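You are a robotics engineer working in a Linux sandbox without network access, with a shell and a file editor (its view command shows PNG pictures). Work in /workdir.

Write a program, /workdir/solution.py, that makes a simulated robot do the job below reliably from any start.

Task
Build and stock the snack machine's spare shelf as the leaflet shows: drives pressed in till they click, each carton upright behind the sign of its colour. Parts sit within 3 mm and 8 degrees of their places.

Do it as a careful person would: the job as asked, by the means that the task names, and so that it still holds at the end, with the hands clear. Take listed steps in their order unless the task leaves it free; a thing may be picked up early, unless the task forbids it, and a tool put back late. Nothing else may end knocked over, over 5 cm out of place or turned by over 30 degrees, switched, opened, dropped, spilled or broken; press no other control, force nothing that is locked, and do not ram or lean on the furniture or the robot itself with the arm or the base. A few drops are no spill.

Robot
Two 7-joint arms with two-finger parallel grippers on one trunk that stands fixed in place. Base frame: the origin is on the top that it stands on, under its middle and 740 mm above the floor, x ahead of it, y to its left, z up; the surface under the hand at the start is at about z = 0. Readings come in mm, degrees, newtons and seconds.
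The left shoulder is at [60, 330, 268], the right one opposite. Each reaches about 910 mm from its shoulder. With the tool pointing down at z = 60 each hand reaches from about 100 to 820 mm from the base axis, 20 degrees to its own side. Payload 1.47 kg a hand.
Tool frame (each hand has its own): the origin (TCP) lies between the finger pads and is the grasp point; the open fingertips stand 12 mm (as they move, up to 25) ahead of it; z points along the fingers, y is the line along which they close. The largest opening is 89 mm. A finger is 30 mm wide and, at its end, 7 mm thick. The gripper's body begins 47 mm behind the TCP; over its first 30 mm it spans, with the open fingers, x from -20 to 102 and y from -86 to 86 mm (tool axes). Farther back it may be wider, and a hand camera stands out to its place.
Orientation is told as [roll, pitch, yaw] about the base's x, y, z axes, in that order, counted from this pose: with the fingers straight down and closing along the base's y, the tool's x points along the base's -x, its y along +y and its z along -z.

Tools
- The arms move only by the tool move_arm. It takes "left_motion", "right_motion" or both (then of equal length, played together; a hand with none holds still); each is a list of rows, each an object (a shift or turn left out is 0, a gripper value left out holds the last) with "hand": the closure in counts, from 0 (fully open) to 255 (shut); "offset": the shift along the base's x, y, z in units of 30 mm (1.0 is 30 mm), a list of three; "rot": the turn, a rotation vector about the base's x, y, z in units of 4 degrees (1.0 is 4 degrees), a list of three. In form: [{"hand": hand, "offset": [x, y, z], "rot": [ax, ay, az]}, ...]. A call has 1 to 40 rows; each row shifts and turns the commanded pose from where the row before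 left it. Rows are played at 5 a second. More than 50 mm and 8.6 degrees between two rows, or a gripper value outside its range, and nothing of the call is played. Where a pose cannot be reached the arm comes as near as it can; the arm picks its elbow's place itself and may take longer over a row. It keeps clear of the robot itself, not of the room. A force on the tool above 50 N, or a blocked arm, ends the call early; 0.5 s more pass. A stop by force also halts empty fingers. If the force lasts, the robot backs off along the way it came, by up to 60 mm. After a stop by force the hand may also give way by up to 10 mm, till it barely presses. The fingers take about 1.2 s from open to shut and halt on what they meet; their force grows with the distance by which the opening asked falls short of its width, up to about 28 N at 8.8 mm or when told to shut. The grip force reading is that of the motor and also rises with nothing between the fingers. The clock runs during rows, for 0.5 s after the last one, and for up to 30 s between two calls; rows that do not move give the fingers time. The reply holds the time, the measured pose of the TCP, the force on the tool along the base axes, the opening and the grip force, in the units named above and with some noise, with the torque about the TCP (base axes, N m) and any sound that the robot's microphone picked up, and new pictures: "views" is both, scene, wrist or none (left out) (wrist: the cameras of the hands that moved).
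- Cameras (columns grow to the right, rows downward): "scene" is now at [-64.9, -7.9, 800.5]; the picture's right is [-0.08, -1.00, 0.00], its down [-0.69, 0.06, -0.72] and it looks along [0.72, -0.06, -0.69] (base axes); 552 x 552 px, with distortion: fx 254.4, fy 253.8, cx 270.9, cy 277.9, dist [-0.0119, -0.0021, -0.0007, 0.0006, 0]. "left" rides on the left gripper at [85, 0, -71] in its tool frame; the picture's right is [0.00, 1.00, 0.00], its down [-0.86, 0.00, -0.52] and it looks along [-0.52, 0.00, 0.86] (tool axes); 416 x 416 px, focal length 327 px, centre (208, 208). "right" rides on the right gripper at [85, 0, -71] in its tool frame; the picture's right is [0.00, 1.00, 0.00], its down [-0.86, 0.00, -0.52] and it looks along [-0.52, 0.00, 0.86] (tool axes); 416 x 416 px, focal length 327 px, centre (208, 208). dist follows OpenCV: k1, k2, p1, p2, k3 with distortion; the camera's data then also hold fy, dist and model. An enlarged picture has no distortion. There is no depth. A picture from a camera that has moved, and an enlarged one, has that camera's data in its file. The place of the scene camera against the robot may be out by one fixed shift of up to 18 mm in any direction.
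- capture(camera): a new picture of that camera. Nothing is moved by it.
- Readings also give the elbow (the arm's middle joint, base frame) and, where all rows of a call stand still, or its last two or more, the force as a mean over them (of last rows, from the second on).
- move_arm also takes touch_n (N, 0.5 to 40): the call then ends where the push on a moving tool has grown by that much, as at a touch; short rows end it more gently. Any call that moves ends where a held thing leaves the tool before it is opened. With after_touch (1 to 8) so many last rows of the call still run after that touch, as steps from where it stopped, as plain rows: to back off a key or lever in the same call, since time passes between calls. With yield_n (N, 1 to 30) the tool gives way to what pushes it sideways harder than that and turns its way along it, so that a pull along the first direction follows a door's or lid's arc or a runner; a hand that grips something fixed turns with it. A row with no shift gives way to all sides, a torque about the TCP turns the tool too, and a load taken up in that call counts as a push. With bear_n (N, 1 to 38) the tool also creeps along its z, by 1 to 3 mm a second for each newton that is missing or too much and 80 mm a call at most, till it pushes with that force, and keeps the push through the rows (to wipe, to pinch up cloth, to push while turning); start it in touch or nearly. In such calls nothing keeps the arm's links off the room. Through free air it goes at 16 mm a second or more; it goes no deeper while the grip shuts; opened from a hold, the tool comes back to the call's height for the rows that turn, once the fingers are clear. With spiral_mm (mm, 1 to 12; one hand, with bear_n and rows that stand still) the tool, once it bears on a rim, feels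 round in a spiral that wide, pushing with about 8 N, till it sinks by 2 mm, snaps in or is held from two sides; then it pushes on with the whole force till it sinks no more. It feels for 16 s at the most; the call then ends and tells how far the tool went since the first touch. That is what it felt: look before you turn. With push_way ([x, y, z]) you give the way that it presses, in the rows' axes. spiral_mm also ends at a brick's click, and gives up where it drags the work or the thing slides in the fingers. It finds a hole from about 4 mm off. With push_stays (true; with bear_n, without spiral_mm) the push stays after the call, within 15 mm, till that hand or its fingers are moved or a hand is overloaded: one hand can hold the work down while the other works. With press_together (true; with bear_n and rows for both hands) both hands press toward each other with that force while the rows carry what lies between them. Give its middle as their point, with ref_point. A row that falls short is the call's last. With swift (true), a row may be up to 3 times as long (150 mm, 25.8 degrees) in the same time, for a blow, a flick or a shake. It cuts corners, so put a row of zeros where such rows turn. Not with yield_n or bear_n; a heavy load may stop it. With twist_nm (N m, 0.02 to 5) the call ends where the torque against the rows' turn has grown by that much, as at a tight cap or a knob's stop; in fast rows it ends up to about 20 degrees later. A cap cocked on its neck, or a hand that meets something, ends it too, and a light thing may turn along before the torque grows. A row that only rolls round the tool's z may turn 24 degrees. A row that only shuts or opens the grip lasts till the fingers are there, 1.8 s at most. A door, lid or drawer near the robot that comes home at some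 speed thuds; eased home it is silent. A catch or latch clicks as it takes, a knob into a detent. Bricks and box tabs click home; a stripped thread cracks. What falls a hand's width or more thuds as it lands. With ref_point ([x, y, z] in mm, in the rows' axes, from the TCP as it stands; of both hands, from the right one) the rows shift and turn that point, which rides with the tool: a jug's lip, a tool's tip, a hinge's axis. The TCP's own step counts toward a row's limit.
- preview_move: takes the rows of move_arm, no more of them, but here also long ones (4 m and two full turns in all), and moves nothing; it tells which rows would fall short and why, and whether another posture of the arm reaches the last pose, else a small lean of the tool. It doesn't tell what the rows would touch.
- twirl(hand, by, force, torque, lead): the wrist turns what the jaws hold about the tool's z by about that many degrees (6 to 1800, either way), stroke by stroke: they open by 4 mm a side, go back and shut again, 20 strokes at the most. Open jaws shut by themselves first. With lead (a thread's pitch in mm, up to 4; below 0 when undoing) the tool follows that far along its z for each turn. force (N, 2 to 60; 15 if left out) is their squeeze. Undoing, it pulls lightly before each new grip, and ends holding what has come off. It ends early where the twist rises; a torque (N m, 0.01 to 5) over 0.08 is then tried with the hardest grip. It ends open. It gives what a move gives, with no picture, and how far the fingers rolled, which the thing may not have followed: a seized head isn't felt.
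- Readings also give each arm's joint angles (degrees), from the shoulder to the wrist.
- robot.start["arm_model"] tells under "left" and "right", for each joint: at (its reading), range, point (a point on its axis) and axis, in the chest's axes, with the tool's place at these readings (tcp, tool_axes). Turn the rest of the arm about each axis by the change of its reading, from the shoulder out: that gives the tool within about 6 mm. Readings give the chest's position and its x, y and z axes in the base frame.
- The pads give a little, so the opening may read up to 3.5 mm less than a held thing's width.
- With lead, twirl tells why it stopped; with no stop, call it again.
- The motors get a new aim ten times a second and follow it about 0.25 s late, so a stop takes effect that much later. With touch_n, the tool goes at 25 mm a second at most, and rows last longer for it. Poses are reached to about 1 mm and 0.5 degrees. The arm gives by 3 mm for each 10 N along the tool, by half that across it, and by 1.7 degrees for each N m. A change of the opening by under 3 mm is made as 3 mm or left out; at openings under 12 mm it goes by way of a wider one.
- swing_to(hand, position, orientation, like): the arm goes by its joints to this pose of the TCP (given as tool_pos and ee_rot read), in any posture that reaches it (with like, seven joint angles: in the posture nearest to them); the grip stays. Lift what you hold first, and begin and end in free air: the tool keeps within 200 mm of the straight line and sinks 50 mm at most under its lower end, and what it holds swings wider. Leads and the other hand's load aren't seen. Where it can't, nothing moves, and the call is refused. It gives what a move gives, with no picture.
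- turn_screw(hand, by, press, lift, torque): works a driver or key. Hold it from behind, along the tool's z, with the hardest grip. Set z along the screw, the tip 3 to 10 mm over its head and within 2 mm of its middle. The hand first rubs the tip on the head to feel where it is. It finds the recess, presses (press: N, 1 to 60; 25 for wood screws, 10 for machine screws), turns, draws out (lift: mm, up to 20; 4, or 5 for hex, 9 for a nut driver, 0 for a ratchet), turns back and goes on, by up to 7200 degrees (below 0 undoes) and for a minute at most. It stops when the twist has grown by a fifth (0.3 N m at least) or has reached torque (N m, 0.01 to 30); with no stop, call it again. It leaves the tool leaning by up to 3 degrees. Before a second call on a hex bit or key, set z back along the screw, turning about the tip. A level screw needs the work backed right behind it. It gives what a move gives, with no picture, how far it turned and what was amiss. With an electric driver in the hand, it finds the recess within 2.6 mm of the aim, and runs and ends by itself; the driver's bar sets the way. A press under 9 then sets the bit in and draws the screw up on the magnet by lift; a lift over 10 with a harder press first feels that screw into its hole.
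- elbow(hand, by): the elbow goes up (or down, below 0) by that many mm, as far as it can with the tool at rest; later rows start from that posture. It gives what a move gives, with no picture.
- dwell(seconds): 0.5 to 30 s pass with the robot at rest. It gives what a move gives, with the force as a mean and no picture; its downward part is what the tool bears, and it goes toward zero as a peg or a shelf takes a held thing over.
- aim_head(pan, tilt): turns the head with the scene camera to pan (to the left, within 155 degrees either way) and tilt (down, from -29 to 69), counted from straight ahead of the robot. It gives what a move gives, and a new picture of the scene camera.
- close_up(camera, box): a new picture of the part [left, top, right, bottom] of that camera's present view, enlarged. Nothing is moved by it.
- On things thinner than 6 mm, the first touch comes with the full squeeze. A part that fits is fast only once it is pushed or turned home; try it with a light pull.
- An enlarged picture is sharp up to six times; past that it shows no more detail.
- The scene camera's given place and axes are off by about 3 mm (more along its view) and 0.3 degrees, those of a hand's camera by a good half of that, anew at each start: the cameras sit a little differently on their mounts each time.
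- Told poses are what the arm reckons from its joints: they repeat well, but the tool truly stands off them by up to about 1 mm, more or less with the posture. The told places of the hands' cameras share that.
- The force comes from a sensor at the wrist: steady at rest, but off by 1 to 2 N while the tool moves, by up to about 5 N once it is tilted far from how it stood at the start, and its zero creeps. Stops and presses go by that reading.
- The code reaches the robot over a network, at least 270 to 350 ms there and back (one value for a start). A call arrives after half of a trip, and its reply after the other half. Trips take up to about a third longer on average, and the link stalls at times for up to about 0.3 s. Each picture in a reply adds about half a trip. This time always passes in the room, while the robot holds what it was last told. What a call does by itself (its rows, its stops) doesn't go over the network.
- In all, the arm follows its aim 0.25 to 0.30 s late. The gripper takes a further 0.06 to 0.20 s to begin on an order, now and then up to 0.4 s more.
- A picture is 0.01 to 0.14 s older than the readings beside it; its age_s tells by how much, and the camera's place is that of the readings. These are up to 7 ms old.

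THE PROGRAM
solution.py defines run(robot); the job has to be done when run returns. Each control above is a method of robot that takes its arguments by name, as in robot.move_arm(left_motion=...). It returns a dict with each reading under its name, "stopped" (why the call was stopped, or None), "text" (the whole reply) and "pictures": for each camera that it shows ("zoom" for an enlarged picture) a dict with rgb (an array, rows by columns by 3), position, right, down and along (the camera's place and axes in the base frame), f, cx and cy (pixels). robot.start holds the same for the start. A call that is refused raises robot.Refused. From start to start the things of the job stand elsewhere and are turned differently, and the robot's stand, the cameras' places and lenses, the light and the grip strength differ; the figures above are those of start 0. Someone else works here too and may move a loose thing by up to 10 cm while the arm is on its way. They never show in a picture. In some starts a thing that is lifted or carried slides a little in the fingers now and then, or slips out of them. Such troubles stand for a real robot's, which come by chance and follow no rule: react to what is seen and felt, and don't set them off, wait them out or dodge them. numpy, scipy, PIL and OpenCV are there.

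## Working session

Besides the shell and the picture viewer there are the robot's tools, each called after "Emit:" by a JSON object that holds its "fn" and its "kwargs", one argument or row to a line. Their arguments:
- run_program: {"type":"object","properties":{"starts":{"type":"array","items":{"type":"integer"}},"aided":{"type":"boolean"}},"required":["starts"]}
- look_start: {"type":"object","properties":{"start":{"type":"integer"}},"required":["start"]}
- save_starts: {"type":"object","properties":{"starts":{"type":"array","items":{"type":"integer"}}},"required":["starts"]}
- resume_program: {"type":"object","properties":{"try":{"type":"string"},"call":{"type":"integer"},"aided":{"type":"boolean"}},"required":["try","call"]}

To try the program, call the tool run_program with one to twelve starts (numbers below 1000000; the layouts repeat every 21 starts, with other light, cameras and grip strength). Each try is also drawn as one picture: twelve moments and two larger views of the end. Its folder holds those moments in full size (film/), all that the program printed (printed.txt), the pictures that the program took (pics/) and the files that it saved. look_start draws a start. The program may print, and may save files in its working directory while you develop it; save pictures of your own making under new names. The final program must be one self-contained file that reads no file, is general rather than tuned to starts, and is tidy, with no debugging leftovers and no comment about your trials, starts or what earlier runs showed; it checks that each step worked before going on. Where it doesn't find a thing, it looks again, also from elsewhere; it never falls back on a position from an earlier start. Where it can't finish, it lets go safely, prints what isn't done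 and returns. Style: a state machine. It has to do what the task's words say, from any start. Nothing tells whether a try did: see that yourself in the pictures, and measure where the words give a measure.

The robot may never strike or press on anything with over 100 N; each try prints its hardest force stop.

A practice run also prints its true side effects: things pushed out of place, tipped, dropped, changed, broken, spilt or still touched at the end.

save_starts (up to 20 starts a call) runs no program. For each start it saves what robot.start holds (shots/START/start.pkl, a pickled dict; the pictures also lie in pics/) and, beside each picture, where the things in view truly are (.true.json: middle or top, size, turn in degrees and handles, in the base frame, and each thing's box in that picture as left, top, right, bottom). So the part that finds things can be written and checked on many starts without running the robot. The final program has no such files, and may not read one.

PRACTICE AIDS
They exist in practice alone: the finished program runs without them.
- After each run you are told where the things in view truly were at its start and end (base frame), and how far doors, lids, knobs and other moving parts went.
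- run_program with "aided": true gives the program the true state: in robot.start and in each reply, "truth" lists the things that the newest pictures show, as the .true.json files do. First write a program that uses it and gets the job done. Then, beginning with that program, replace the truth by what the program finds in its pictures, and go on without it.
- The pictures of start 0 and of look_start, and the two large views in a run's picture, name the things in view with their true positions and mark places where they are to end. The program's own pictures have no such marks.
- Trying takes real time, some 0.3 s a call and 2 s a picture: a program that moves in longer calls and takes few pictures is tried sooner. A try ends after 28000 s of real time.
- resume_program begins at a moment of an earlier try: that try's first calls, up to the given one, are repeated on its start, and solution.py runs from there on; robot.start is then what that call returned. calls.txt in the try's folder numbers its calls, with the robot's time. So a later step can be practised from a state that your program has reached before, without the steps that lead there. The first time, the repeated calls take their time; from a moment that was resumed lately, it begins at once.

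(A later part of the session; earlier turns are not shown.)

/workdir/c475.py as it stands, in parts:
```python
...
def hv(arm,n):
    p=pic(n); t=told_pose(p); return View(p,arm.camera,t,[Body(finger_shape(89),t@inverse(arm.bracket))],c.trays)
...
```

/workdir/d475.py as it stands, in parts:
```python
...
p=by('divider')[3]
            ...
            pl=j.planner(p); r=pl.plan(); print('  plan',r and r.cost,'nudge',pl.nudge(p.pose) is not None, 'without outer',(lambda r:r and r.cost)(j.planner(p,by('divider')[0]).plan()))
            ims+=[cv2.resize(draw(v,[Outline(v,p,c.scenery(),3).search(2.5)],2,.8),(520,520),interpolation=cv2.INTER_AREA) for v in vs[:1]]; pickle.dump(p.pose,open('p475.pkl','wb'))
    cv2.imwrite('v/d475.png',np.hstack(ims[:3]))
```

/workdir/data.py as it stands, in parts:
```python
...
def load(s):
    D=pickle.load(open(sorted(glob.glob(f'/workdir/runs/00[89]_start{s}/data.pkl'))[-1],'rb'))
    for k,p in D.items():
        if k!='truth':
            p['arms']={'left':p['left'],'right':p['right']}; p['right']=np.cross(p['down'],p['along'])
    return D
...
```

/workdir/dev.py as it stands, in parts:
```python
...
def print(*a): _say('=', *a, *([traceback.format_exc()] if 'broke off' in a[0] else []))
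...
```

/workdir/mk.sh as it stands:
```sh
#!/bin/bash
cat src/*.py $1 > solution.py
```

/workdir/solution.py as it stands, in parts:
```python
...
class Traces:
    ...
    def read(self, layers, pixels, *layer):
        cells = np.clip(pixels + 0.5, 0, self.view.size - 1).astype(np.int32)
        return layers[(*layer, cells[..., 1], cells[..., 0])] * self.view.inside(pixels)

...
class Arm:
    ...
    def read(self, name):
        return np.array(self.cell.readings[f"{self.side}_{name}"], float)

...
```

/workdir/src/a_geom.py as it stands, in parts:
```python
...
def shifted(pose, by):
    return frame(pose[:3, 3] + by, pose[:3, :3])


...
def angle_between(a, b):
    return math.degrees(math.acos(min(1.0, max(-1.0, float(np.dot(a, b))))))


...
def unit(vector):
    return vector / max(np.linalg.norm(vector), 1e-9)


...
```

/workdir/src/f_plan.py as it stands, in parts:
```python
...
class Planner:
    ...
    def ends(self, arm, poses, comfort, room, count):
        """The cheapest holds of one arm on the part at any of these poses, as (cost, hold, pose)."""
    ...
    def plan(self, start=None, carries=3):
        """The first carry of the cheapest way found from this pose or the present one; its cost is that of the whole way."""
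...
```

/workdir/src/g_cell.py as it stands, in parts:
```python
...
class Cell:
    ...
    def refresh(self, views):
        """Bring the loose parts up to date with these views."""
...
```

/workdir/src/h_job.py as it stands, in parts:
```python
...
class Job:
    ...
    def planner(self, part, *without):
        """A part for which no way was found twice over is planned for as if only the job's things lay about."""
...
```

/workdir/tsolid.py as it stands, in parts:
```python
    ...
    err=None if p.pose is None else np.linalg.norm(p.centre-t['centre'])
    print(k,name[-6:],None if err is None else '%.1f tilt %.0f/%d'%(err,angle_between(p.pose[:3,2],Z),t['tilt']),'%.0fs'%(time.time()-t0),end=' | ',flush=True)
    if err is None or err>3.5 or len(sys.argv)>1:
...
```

```bash
cd /workdir; cp solution_v7_final.py solution.py; grep -v "follow_deck\|sight_load" runs/035_start475/log.txt | cut -c1-210 | head -90
```

```text
[677 #4] SURVEY > CHOOSE  cpu 0
[677 #4] CHOOSE > SEARCH  cpu 0
[677 #6]    trays [-0.  0.  0.] [ 0.4 -0.   0. ] 
[695 #12]    refresh r0 found divider [ 419.3 -221.3   16.8] [-0.01, 0.72, 0.7] | missing 
[702 #15] SEARCH > CHOOSE  cpu 6
[702 #15] CHOOSE > NUDGE divider [ 419.3 -221.3   16.8] right by [150.   -2.3   0. ] cpu 1
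[722 #19] NUDGE > CHOOSE  cpu 0
[722 #19] CHOOSE > SEARCH  cpu 0
[725 #22]    trays [ 0.1  0.  -0. ] [ 0.  -0.1 -0. ] 
[743 #29]    confirm r2 blue sign True 0.81 [ 601.  -292.3   22. ] moved [-1.   0.4 -0.  -0.  -0.3  0.1]
[743 #29]    refresh r1 found divider [ 545.9 -219.4   13.9] [0.0, -0.88, 0.48] | missing 
[750 #32] SEARCH > CHOOSE  cpu 5
[750 #32] CHOOSE > CHOOSE  cpu 1
[750 #32] CHOOSE > SEARCH  cpu 0
[750 #34]    trays [-0.1 -0.1  0. ] [-0.2 -0.1  0. ] 
[771 #41]    confirm r4 blue sign True 0.85 [ 600.9 -292.3   22. ] moved [-0.   0.1 -0.  -0.  -0.  -0. ]
[771 #41]    refresh r3 found divider [ 546.2 -219.2   14.9] [0.0, -0.88, 0.48] | missing 
[778 #44] SEARCH > CHOOSE  cpu 5
[778 #44]   MAKEWAY divider plan False False cpu 3
[778 #44] CHOOSE > CHOOSE  cpu 5
[778 #44] CHOOSE > SEARCH  cpu 0
[778 #46]    trays [ 0.   0.1 -0. ] [-0.5  0.1 -0. ] 
[801 #53]    confirm r6 green sign False 0.62 [ 601.5 -377.7   22. ] moved [-0.5  0.   0.1 -0.1 -8.1  0.1]
[801 #53]    confirm r7 blue sign True 0.85 [ 600.9 -292.3   22. ] moved [-0.   0.  -0.  -0.  -0.  -0.1]
[801 #53]    confirm r8 green sign False 0.68 [ 601.5 -377.7   22. ] moved [-0.6  0.1  0.1 -0.1 -8.3  0.1]
[801 #53]    refresh r5 found divider [ 546.1 -219.2   13.9] [0.0, -0.88, 0.48] | missing green sign
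[801 #53] SEARCH > CHOOSE  cpu 7
[801 #53]   MAKEWAY divider plan False False cpu 3
[801 #53] CHOOSE > CHOOSE  cpu 4
[801 #53] CHOOSE > CHOOSE  cpu 1
[801 #53] CHOOSE > SEARCH  cpu 0
[816 #56]    trays [-0. -0.  0.] [ 0.5  0.  -0. ] 
[832 #62]    confirm r10 red sign True 0.79 [ 600.7 -462.7   22. ] moved [-0.4  0.   0.  -0.  -0.1  0.1]
[832 #62]    confirm r11 blue sign True 0.86 [ 600.9 -292.1   22. ] moved [-0.   0.2  0.  -0.   0.1  0.2]
[832 #62]    confirm r12 guard True 0.94 [ 540.5 -376.7   25. ] moved [-1.1  0.7 -0.  -0.  -0.3  0.3]
[832 #62]    confirm r13 green sign True 0.81 [ 600.8 -377.1   22. ] moved [-0.7  0.6 -0.  -0.  -0.3  0.1]
[832 #62]    refresh r9 found guard [ 540.5 -376.7   25. ] ; green sign [ 600.8 -377.1   22. ]  | missing 
[835 #65] SEARCH > CHOOSE  cpu 1
[835 #65]   MAKEWAY guard plan True divider cpu 7
[835 #65] CHOOSE > APPROACH divider [ 417.  -202.6   30.6] right to stage [ 421.7 -346.7    8. ] cost 0.8 w3 open 31/15 tilt 0/0 tcp [ 0.   0.  44.1] cpu 7
[850 #68]    confirm r14 divider True 0.51 [ 423.3 -203.5   30. ] moved [ 6.2 -0.8 -0.6  0.  -0.   0.5]
[850 #68] APPROACH > CHOOSE  cpu 0
[850 #68]   MAKEWAY guard plan True divider cpu 5
[850 #68] CHOOSE > APPROACH divider [ 423.3 -203.5   30. ] right to stage [ 421.7 -346.7    8. ] cost 1.0 w3 open 19/15 tilt 0/0 tcp [ 0.   0.  44.1] cpu 6
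[863 #71]    confirm r15 divider False 0.64 [ 423.3 -203.5   30. ] moved [-14.7   0.1  -5.2  -1.5  12.7  -3.5]
[863 #71] APPROACH > CHOOSE  cpu 0
[863 #71]   MAKEWAY guard plan True divider cpu 5
[863 #71] CHOOSE > APPROACH divider [432.3  52.2  30.6] right to stage [ 421.1 -466.7    8. ] cost 0.8 w3 open 31/15 tilt 0/0 tcp [ 0.   0.  44.1] cpu 6
[877 #74]    confirm r16 divider True 0.95 [436.1  52.8  32.5] moved [ 4.1  0.6  1.1 -0.3 11.2 -0.4]
[877 #74] APPROACH > CHOOSE  cpu 0
[877 #74]   MAKEWAY guard plan True divider cpu 6
[877 #74] CHOOSE > APPROACH divider [436.1  52.8  32.5] right to stage [ 421.1 -466.7    8. ] cost 0.9 w3 open 31/15 tilt 2/10 tcp [ 4.   0.  46.5] cpu 7
[894 #79]    confirm r17 divider True 0.77 [435.9  52.6  32.1] moved [-0.2 -0.3 -0.4 -0.9 -1.3  0.3]
[894 #79] APPROACH > GRASP  cpu 0
[905 #83] GRASP > CARRY_OVER width 2.8 F [ 0.  -0.3 -0.8] grip 25.2 cpu 0
[917 #85] CARRY_OVER > ALIGN width 2.8 F [ 0.  -0.4 -0.4] grip 24.4 cpu 0
[927 #93] ALIGN > INSERT  cpu 1
[933 #95]   touch right at [ 418.2 -466.5   61.8] short [-0.1  0.4 18.2] F [-0.5  0.  -0.8] T [0.06, 0.04, 0.03]
[933 #95] INSERT > RELEASE off seat [-0.1  0.4  4.2] F [-0.5  0.  -0.8] cpu 0
[937 #97] RELEASE > CHECK  cpu 0
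[938 #100]    confirm r20 divider True 0.93 [ 420.5 -466.    32. ] moved [-0.5  0.7 -0.  -0.5 -0.   0.1]
[938 #100] CHECK > REVIEW  cpu 0
[960 #105]    sits_right r22 pusher True 0.98 off [-0.4 -0.1  0.  -0.3  0.5  0.1] lean 0.0
[960 #105]    sits_right r23 pusher True 0.95 off [-0.4 -0.  -0.1 -0.3  0.6  0.2] lean 0.0
[960 #105]    sits_right r24 pusher True 0.96 off [-0.  -0.6 -0.1 -0.2 -0.2 -0.2] lean 0.0
[960 #105]    sits_right r25 divider True 0.97 off [-0.7 -0.5 -0.   0.3  0.3 -0.3] lean 0.0
[960 #105] REVIEW > CHOOSE  cpu 3
[960 #105]   MAKEWAY guard plan False False cpu 0
[960 #105] CHOOSE > CHOOSE  cpu 1
[960 #105] CHOOSE > SEARCH  cpu 0
[966 #108]    trays [-0.  -0.3  0.1] [-0.3 -0.2  0.1] 
[986 #115]    confirm r27 divider True 0.75 [ 420.7 -466.4   32. ] moved [ 0.2 -0.4  0.   0.5  0.   0.1]
[986 #115]    confirm r28 red sign True 0.77 [ 600.7 -462.7   22. ] moved [-0. -0.  0. -0. -0.  0.]
[986 #115]    confirm r29 green sign True 0.91 [ 600.7 -376.9   22. ] moved [-0.1  0.2 -0.  -0.  -0.  -0. ]
[986 #115]    confirm r30 blue sign True 0.87 [ 600.9 -292.    22. ] moved [ 0.1  0.1  0.  -0.   0.  -0. ]
[986 #115]    confirm r31 guard True 0.96 [ 540.5 -376.6   25. ] moved [-1.   0.7 -0.  -0.  -0.3  0.3]
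[986 #115]    refresh r26 found guard [ 540.5 -376.6   25. ]  | missing divider
[986 #115] SEARCH > CHOOSE  cpu 5
[986 #115]   MAKEWAY guard plan False False cpu 0
[986 #115] CHOOSE > CHOOSE  cpu 1
[986 #115] CHOOSE > SEARCH  cpu 0
[994 #118]    trays [ 0.   0.1 -0. ] [ 0.1  0.2 -0.1] 
[1010 #124]    confirm r33 divider True 0.98 [ 546.5 -220.1   14.9] moved [ 0.4 -0.9  1.1  0.4  1.4 -0.4]
[1010 #124]    refresh r32 found divider [ 418.  -199.4   31.5] [-0.0, 0.15, 0.99] | missing 
[1017 #127] SEARCH > CHOOSE  cpu 5
[1017 #127] = DEV TIME LIMIT
```

```bash
cd /workdir; cat > n475.py <<'EOF'
from d475 import *
R=pickle.load(open('runs/035_start475/rec.pkl','rb'))
k=4+c.parts.index(p)
P=[pickle.load(open('p475.pkl','rb'))]
for ns in((360,363,365),):
    p.pose=None; c.refresh([hv(c.right,n) for n in ns]); P.append(p.pose)
P.append(next(r['state'][k][0] for r in R[3:] if r['state'][k][0] is not None))
pickle.dump(P,open('P475.pkl','wb'))
for q in P:
    p.pose=q; pl=j.planner(p); print(p.centre,q[2,:3].round(2))
    w=unit(q[:3,0]*np.sign(q[0,0])*(1,1,0))
    for d in (-85,-70,-55,-40,-25,0,25,40,55,70,85):
        s=shifted(q,w*d); e=[x for a in c.arms for x in pl.ends(a,[s],35,pl.taking,2)]
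        if e:
            b=min(e,key=lambda x:x[0]); r=pl.plan(s); print('  ',d,'%.1f'%b[0],b[1].width,b[1].skims,b[1].tool[:3,3],'tilt %.0f'%angle_between((s@b[1].tool)[:3,2],-Z),'plan',r and (round(r.cost,1),bool(r.relay),r.hold.width))
EOF
python3 n475.py
```

```text
[ 419.1 -223.9   15.3] [ 0.   0.7 -0.7]
[ 419.1 -223.2   16.3] [0.  0.7 0.7]
[ 546.1 -219.2   13.9] [ 0.  -0.9  0.5]
   55 7.4 43 True [ 67.  -10.7  30.2] tilt 2 plan (np.float64(10.8), True, 43)
   70 5.6 43 True [ 57.  -10.7  30.2] tilt 2 plan (np.float64(9.0), True, 43)
   85 5.3 43 True [ 34.2 -10.7  30.2] tilt 2 plan (np.float64(9.0), True, 43)
```

```bash
cd /workdir; cp src_v7/*.py src/; ./mk.sh; md5sum solution.py runs/033_start453/solution.py runs/032_start20/solution.py; python3 -c "import ast;ast.parse(open('solution.py').read())"; grep -n "open(\|pickle\|truth" solution.py; cat runs/03[23]_*/printed.txt | grep -c slipped; grep -l slipped runs/03[23]_*/printed.txt | wc -l; tail -qn1 runs/03[23]_*/printed.txt | sort | uniq -c
cat > ends.py <<'EOF'
import cv2,numpy as np,glob,re
ims=[]
for d in sorted(glob.glob('runs/03[23]_*'),key=lambda d:(d[5:8],int(d.split('start')[1]))):
    fs=sorted(glob.glob(d+'/pics/*.png'),key=lambda f:int(f.split('/')[-1].split('_')[0]))
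    im=cv2.resize(cv2.imread(fs[-1]),(300,300),interpolation=cv2.INTER_AREA); cv2.putText(im,d.split('start')[1],(4,18),0,.6,(0,255,255),2); ims.append(im)
while len(ims)%6: ims.append(ims[0]*0)
cv2.imwrite('v/ends.png',np.vstack([np.hstack(ims[i:i+6]) for i in range(0,len(ims),6)]))
EOF
python3 ends.py
```

```text
551d289fba368f4d98ebea1b70b8e698  solution.py
551d289fba368f4d98ebea1b70b8e698  runs/033_start453/solution.py
551d289fba368f4d98ebea1b70b8e698  runs/032_start20/solution.py
13
7
      1 not done: divider is not in its place
     21 the shelf is built and stocked
```

View /workdir/v/ends.png

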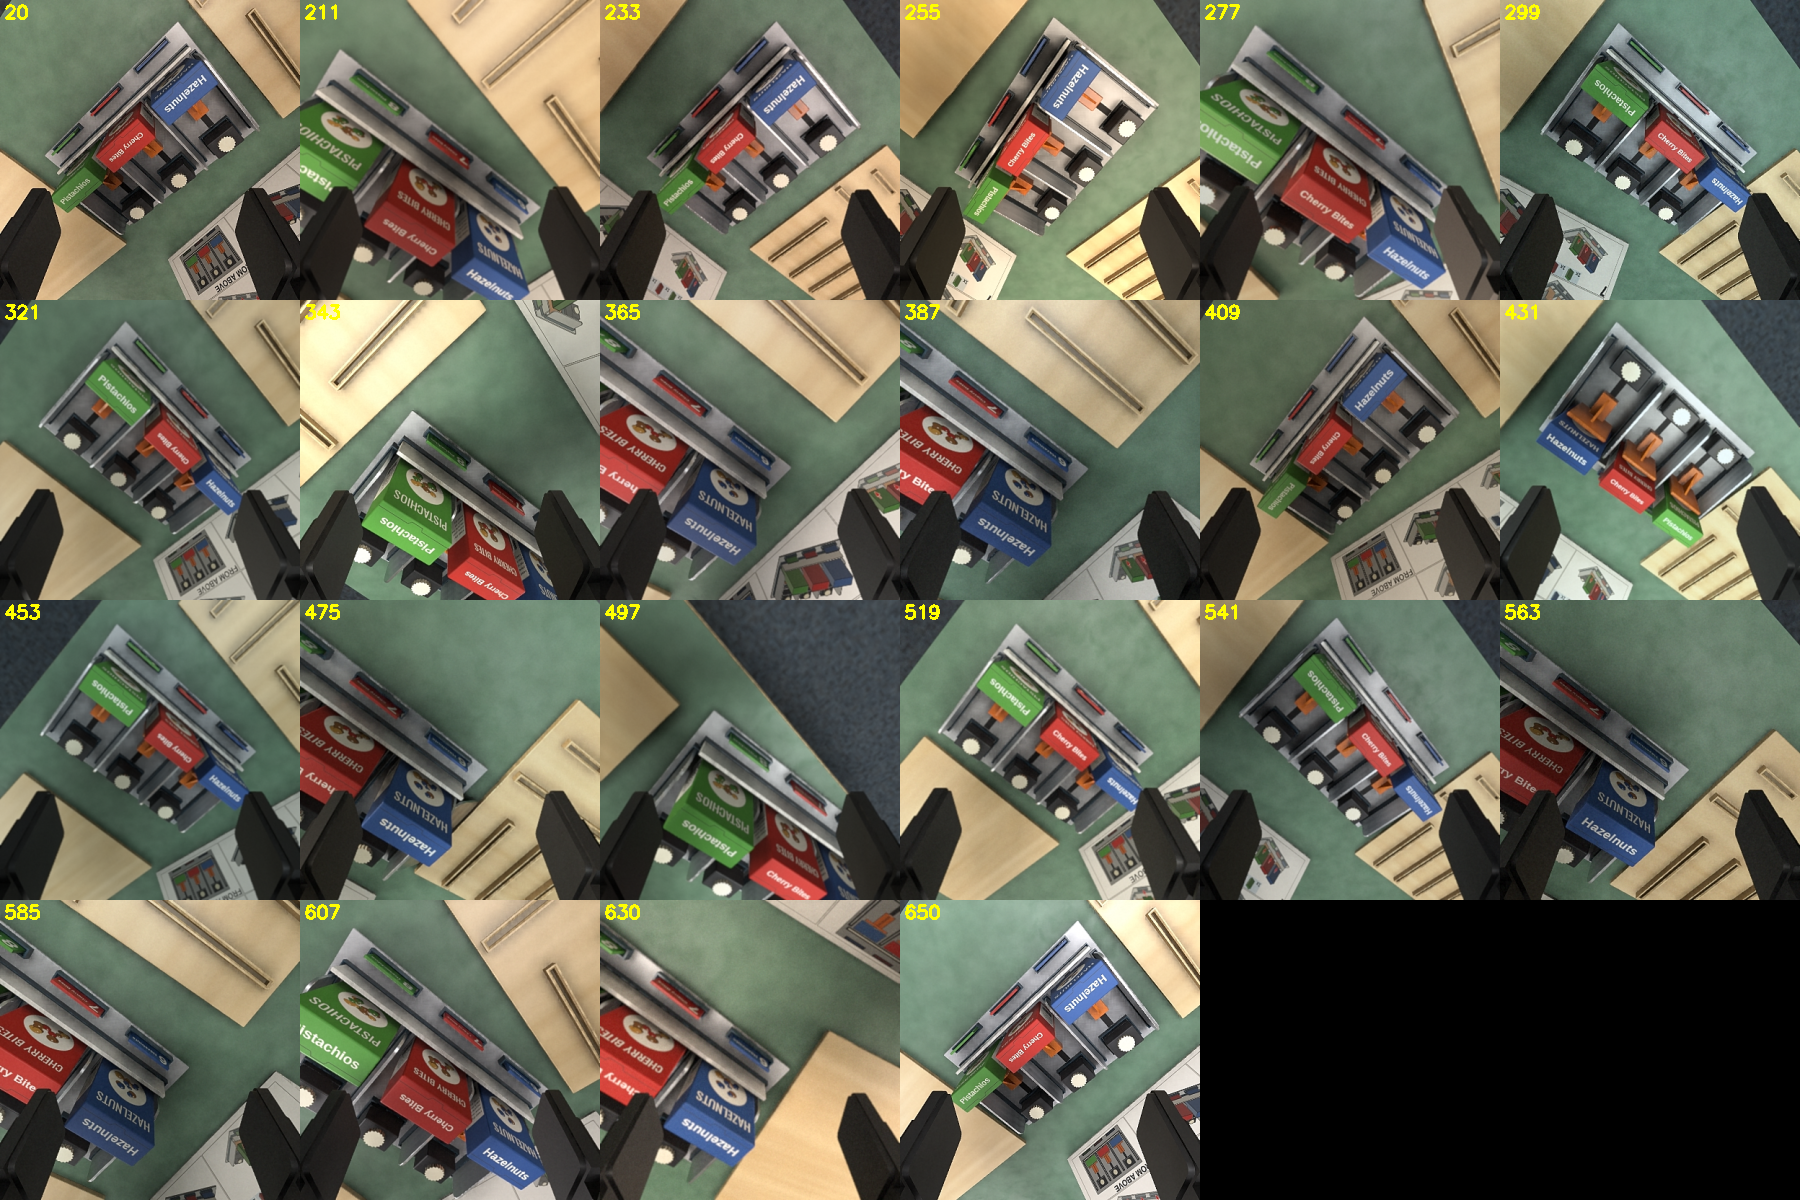

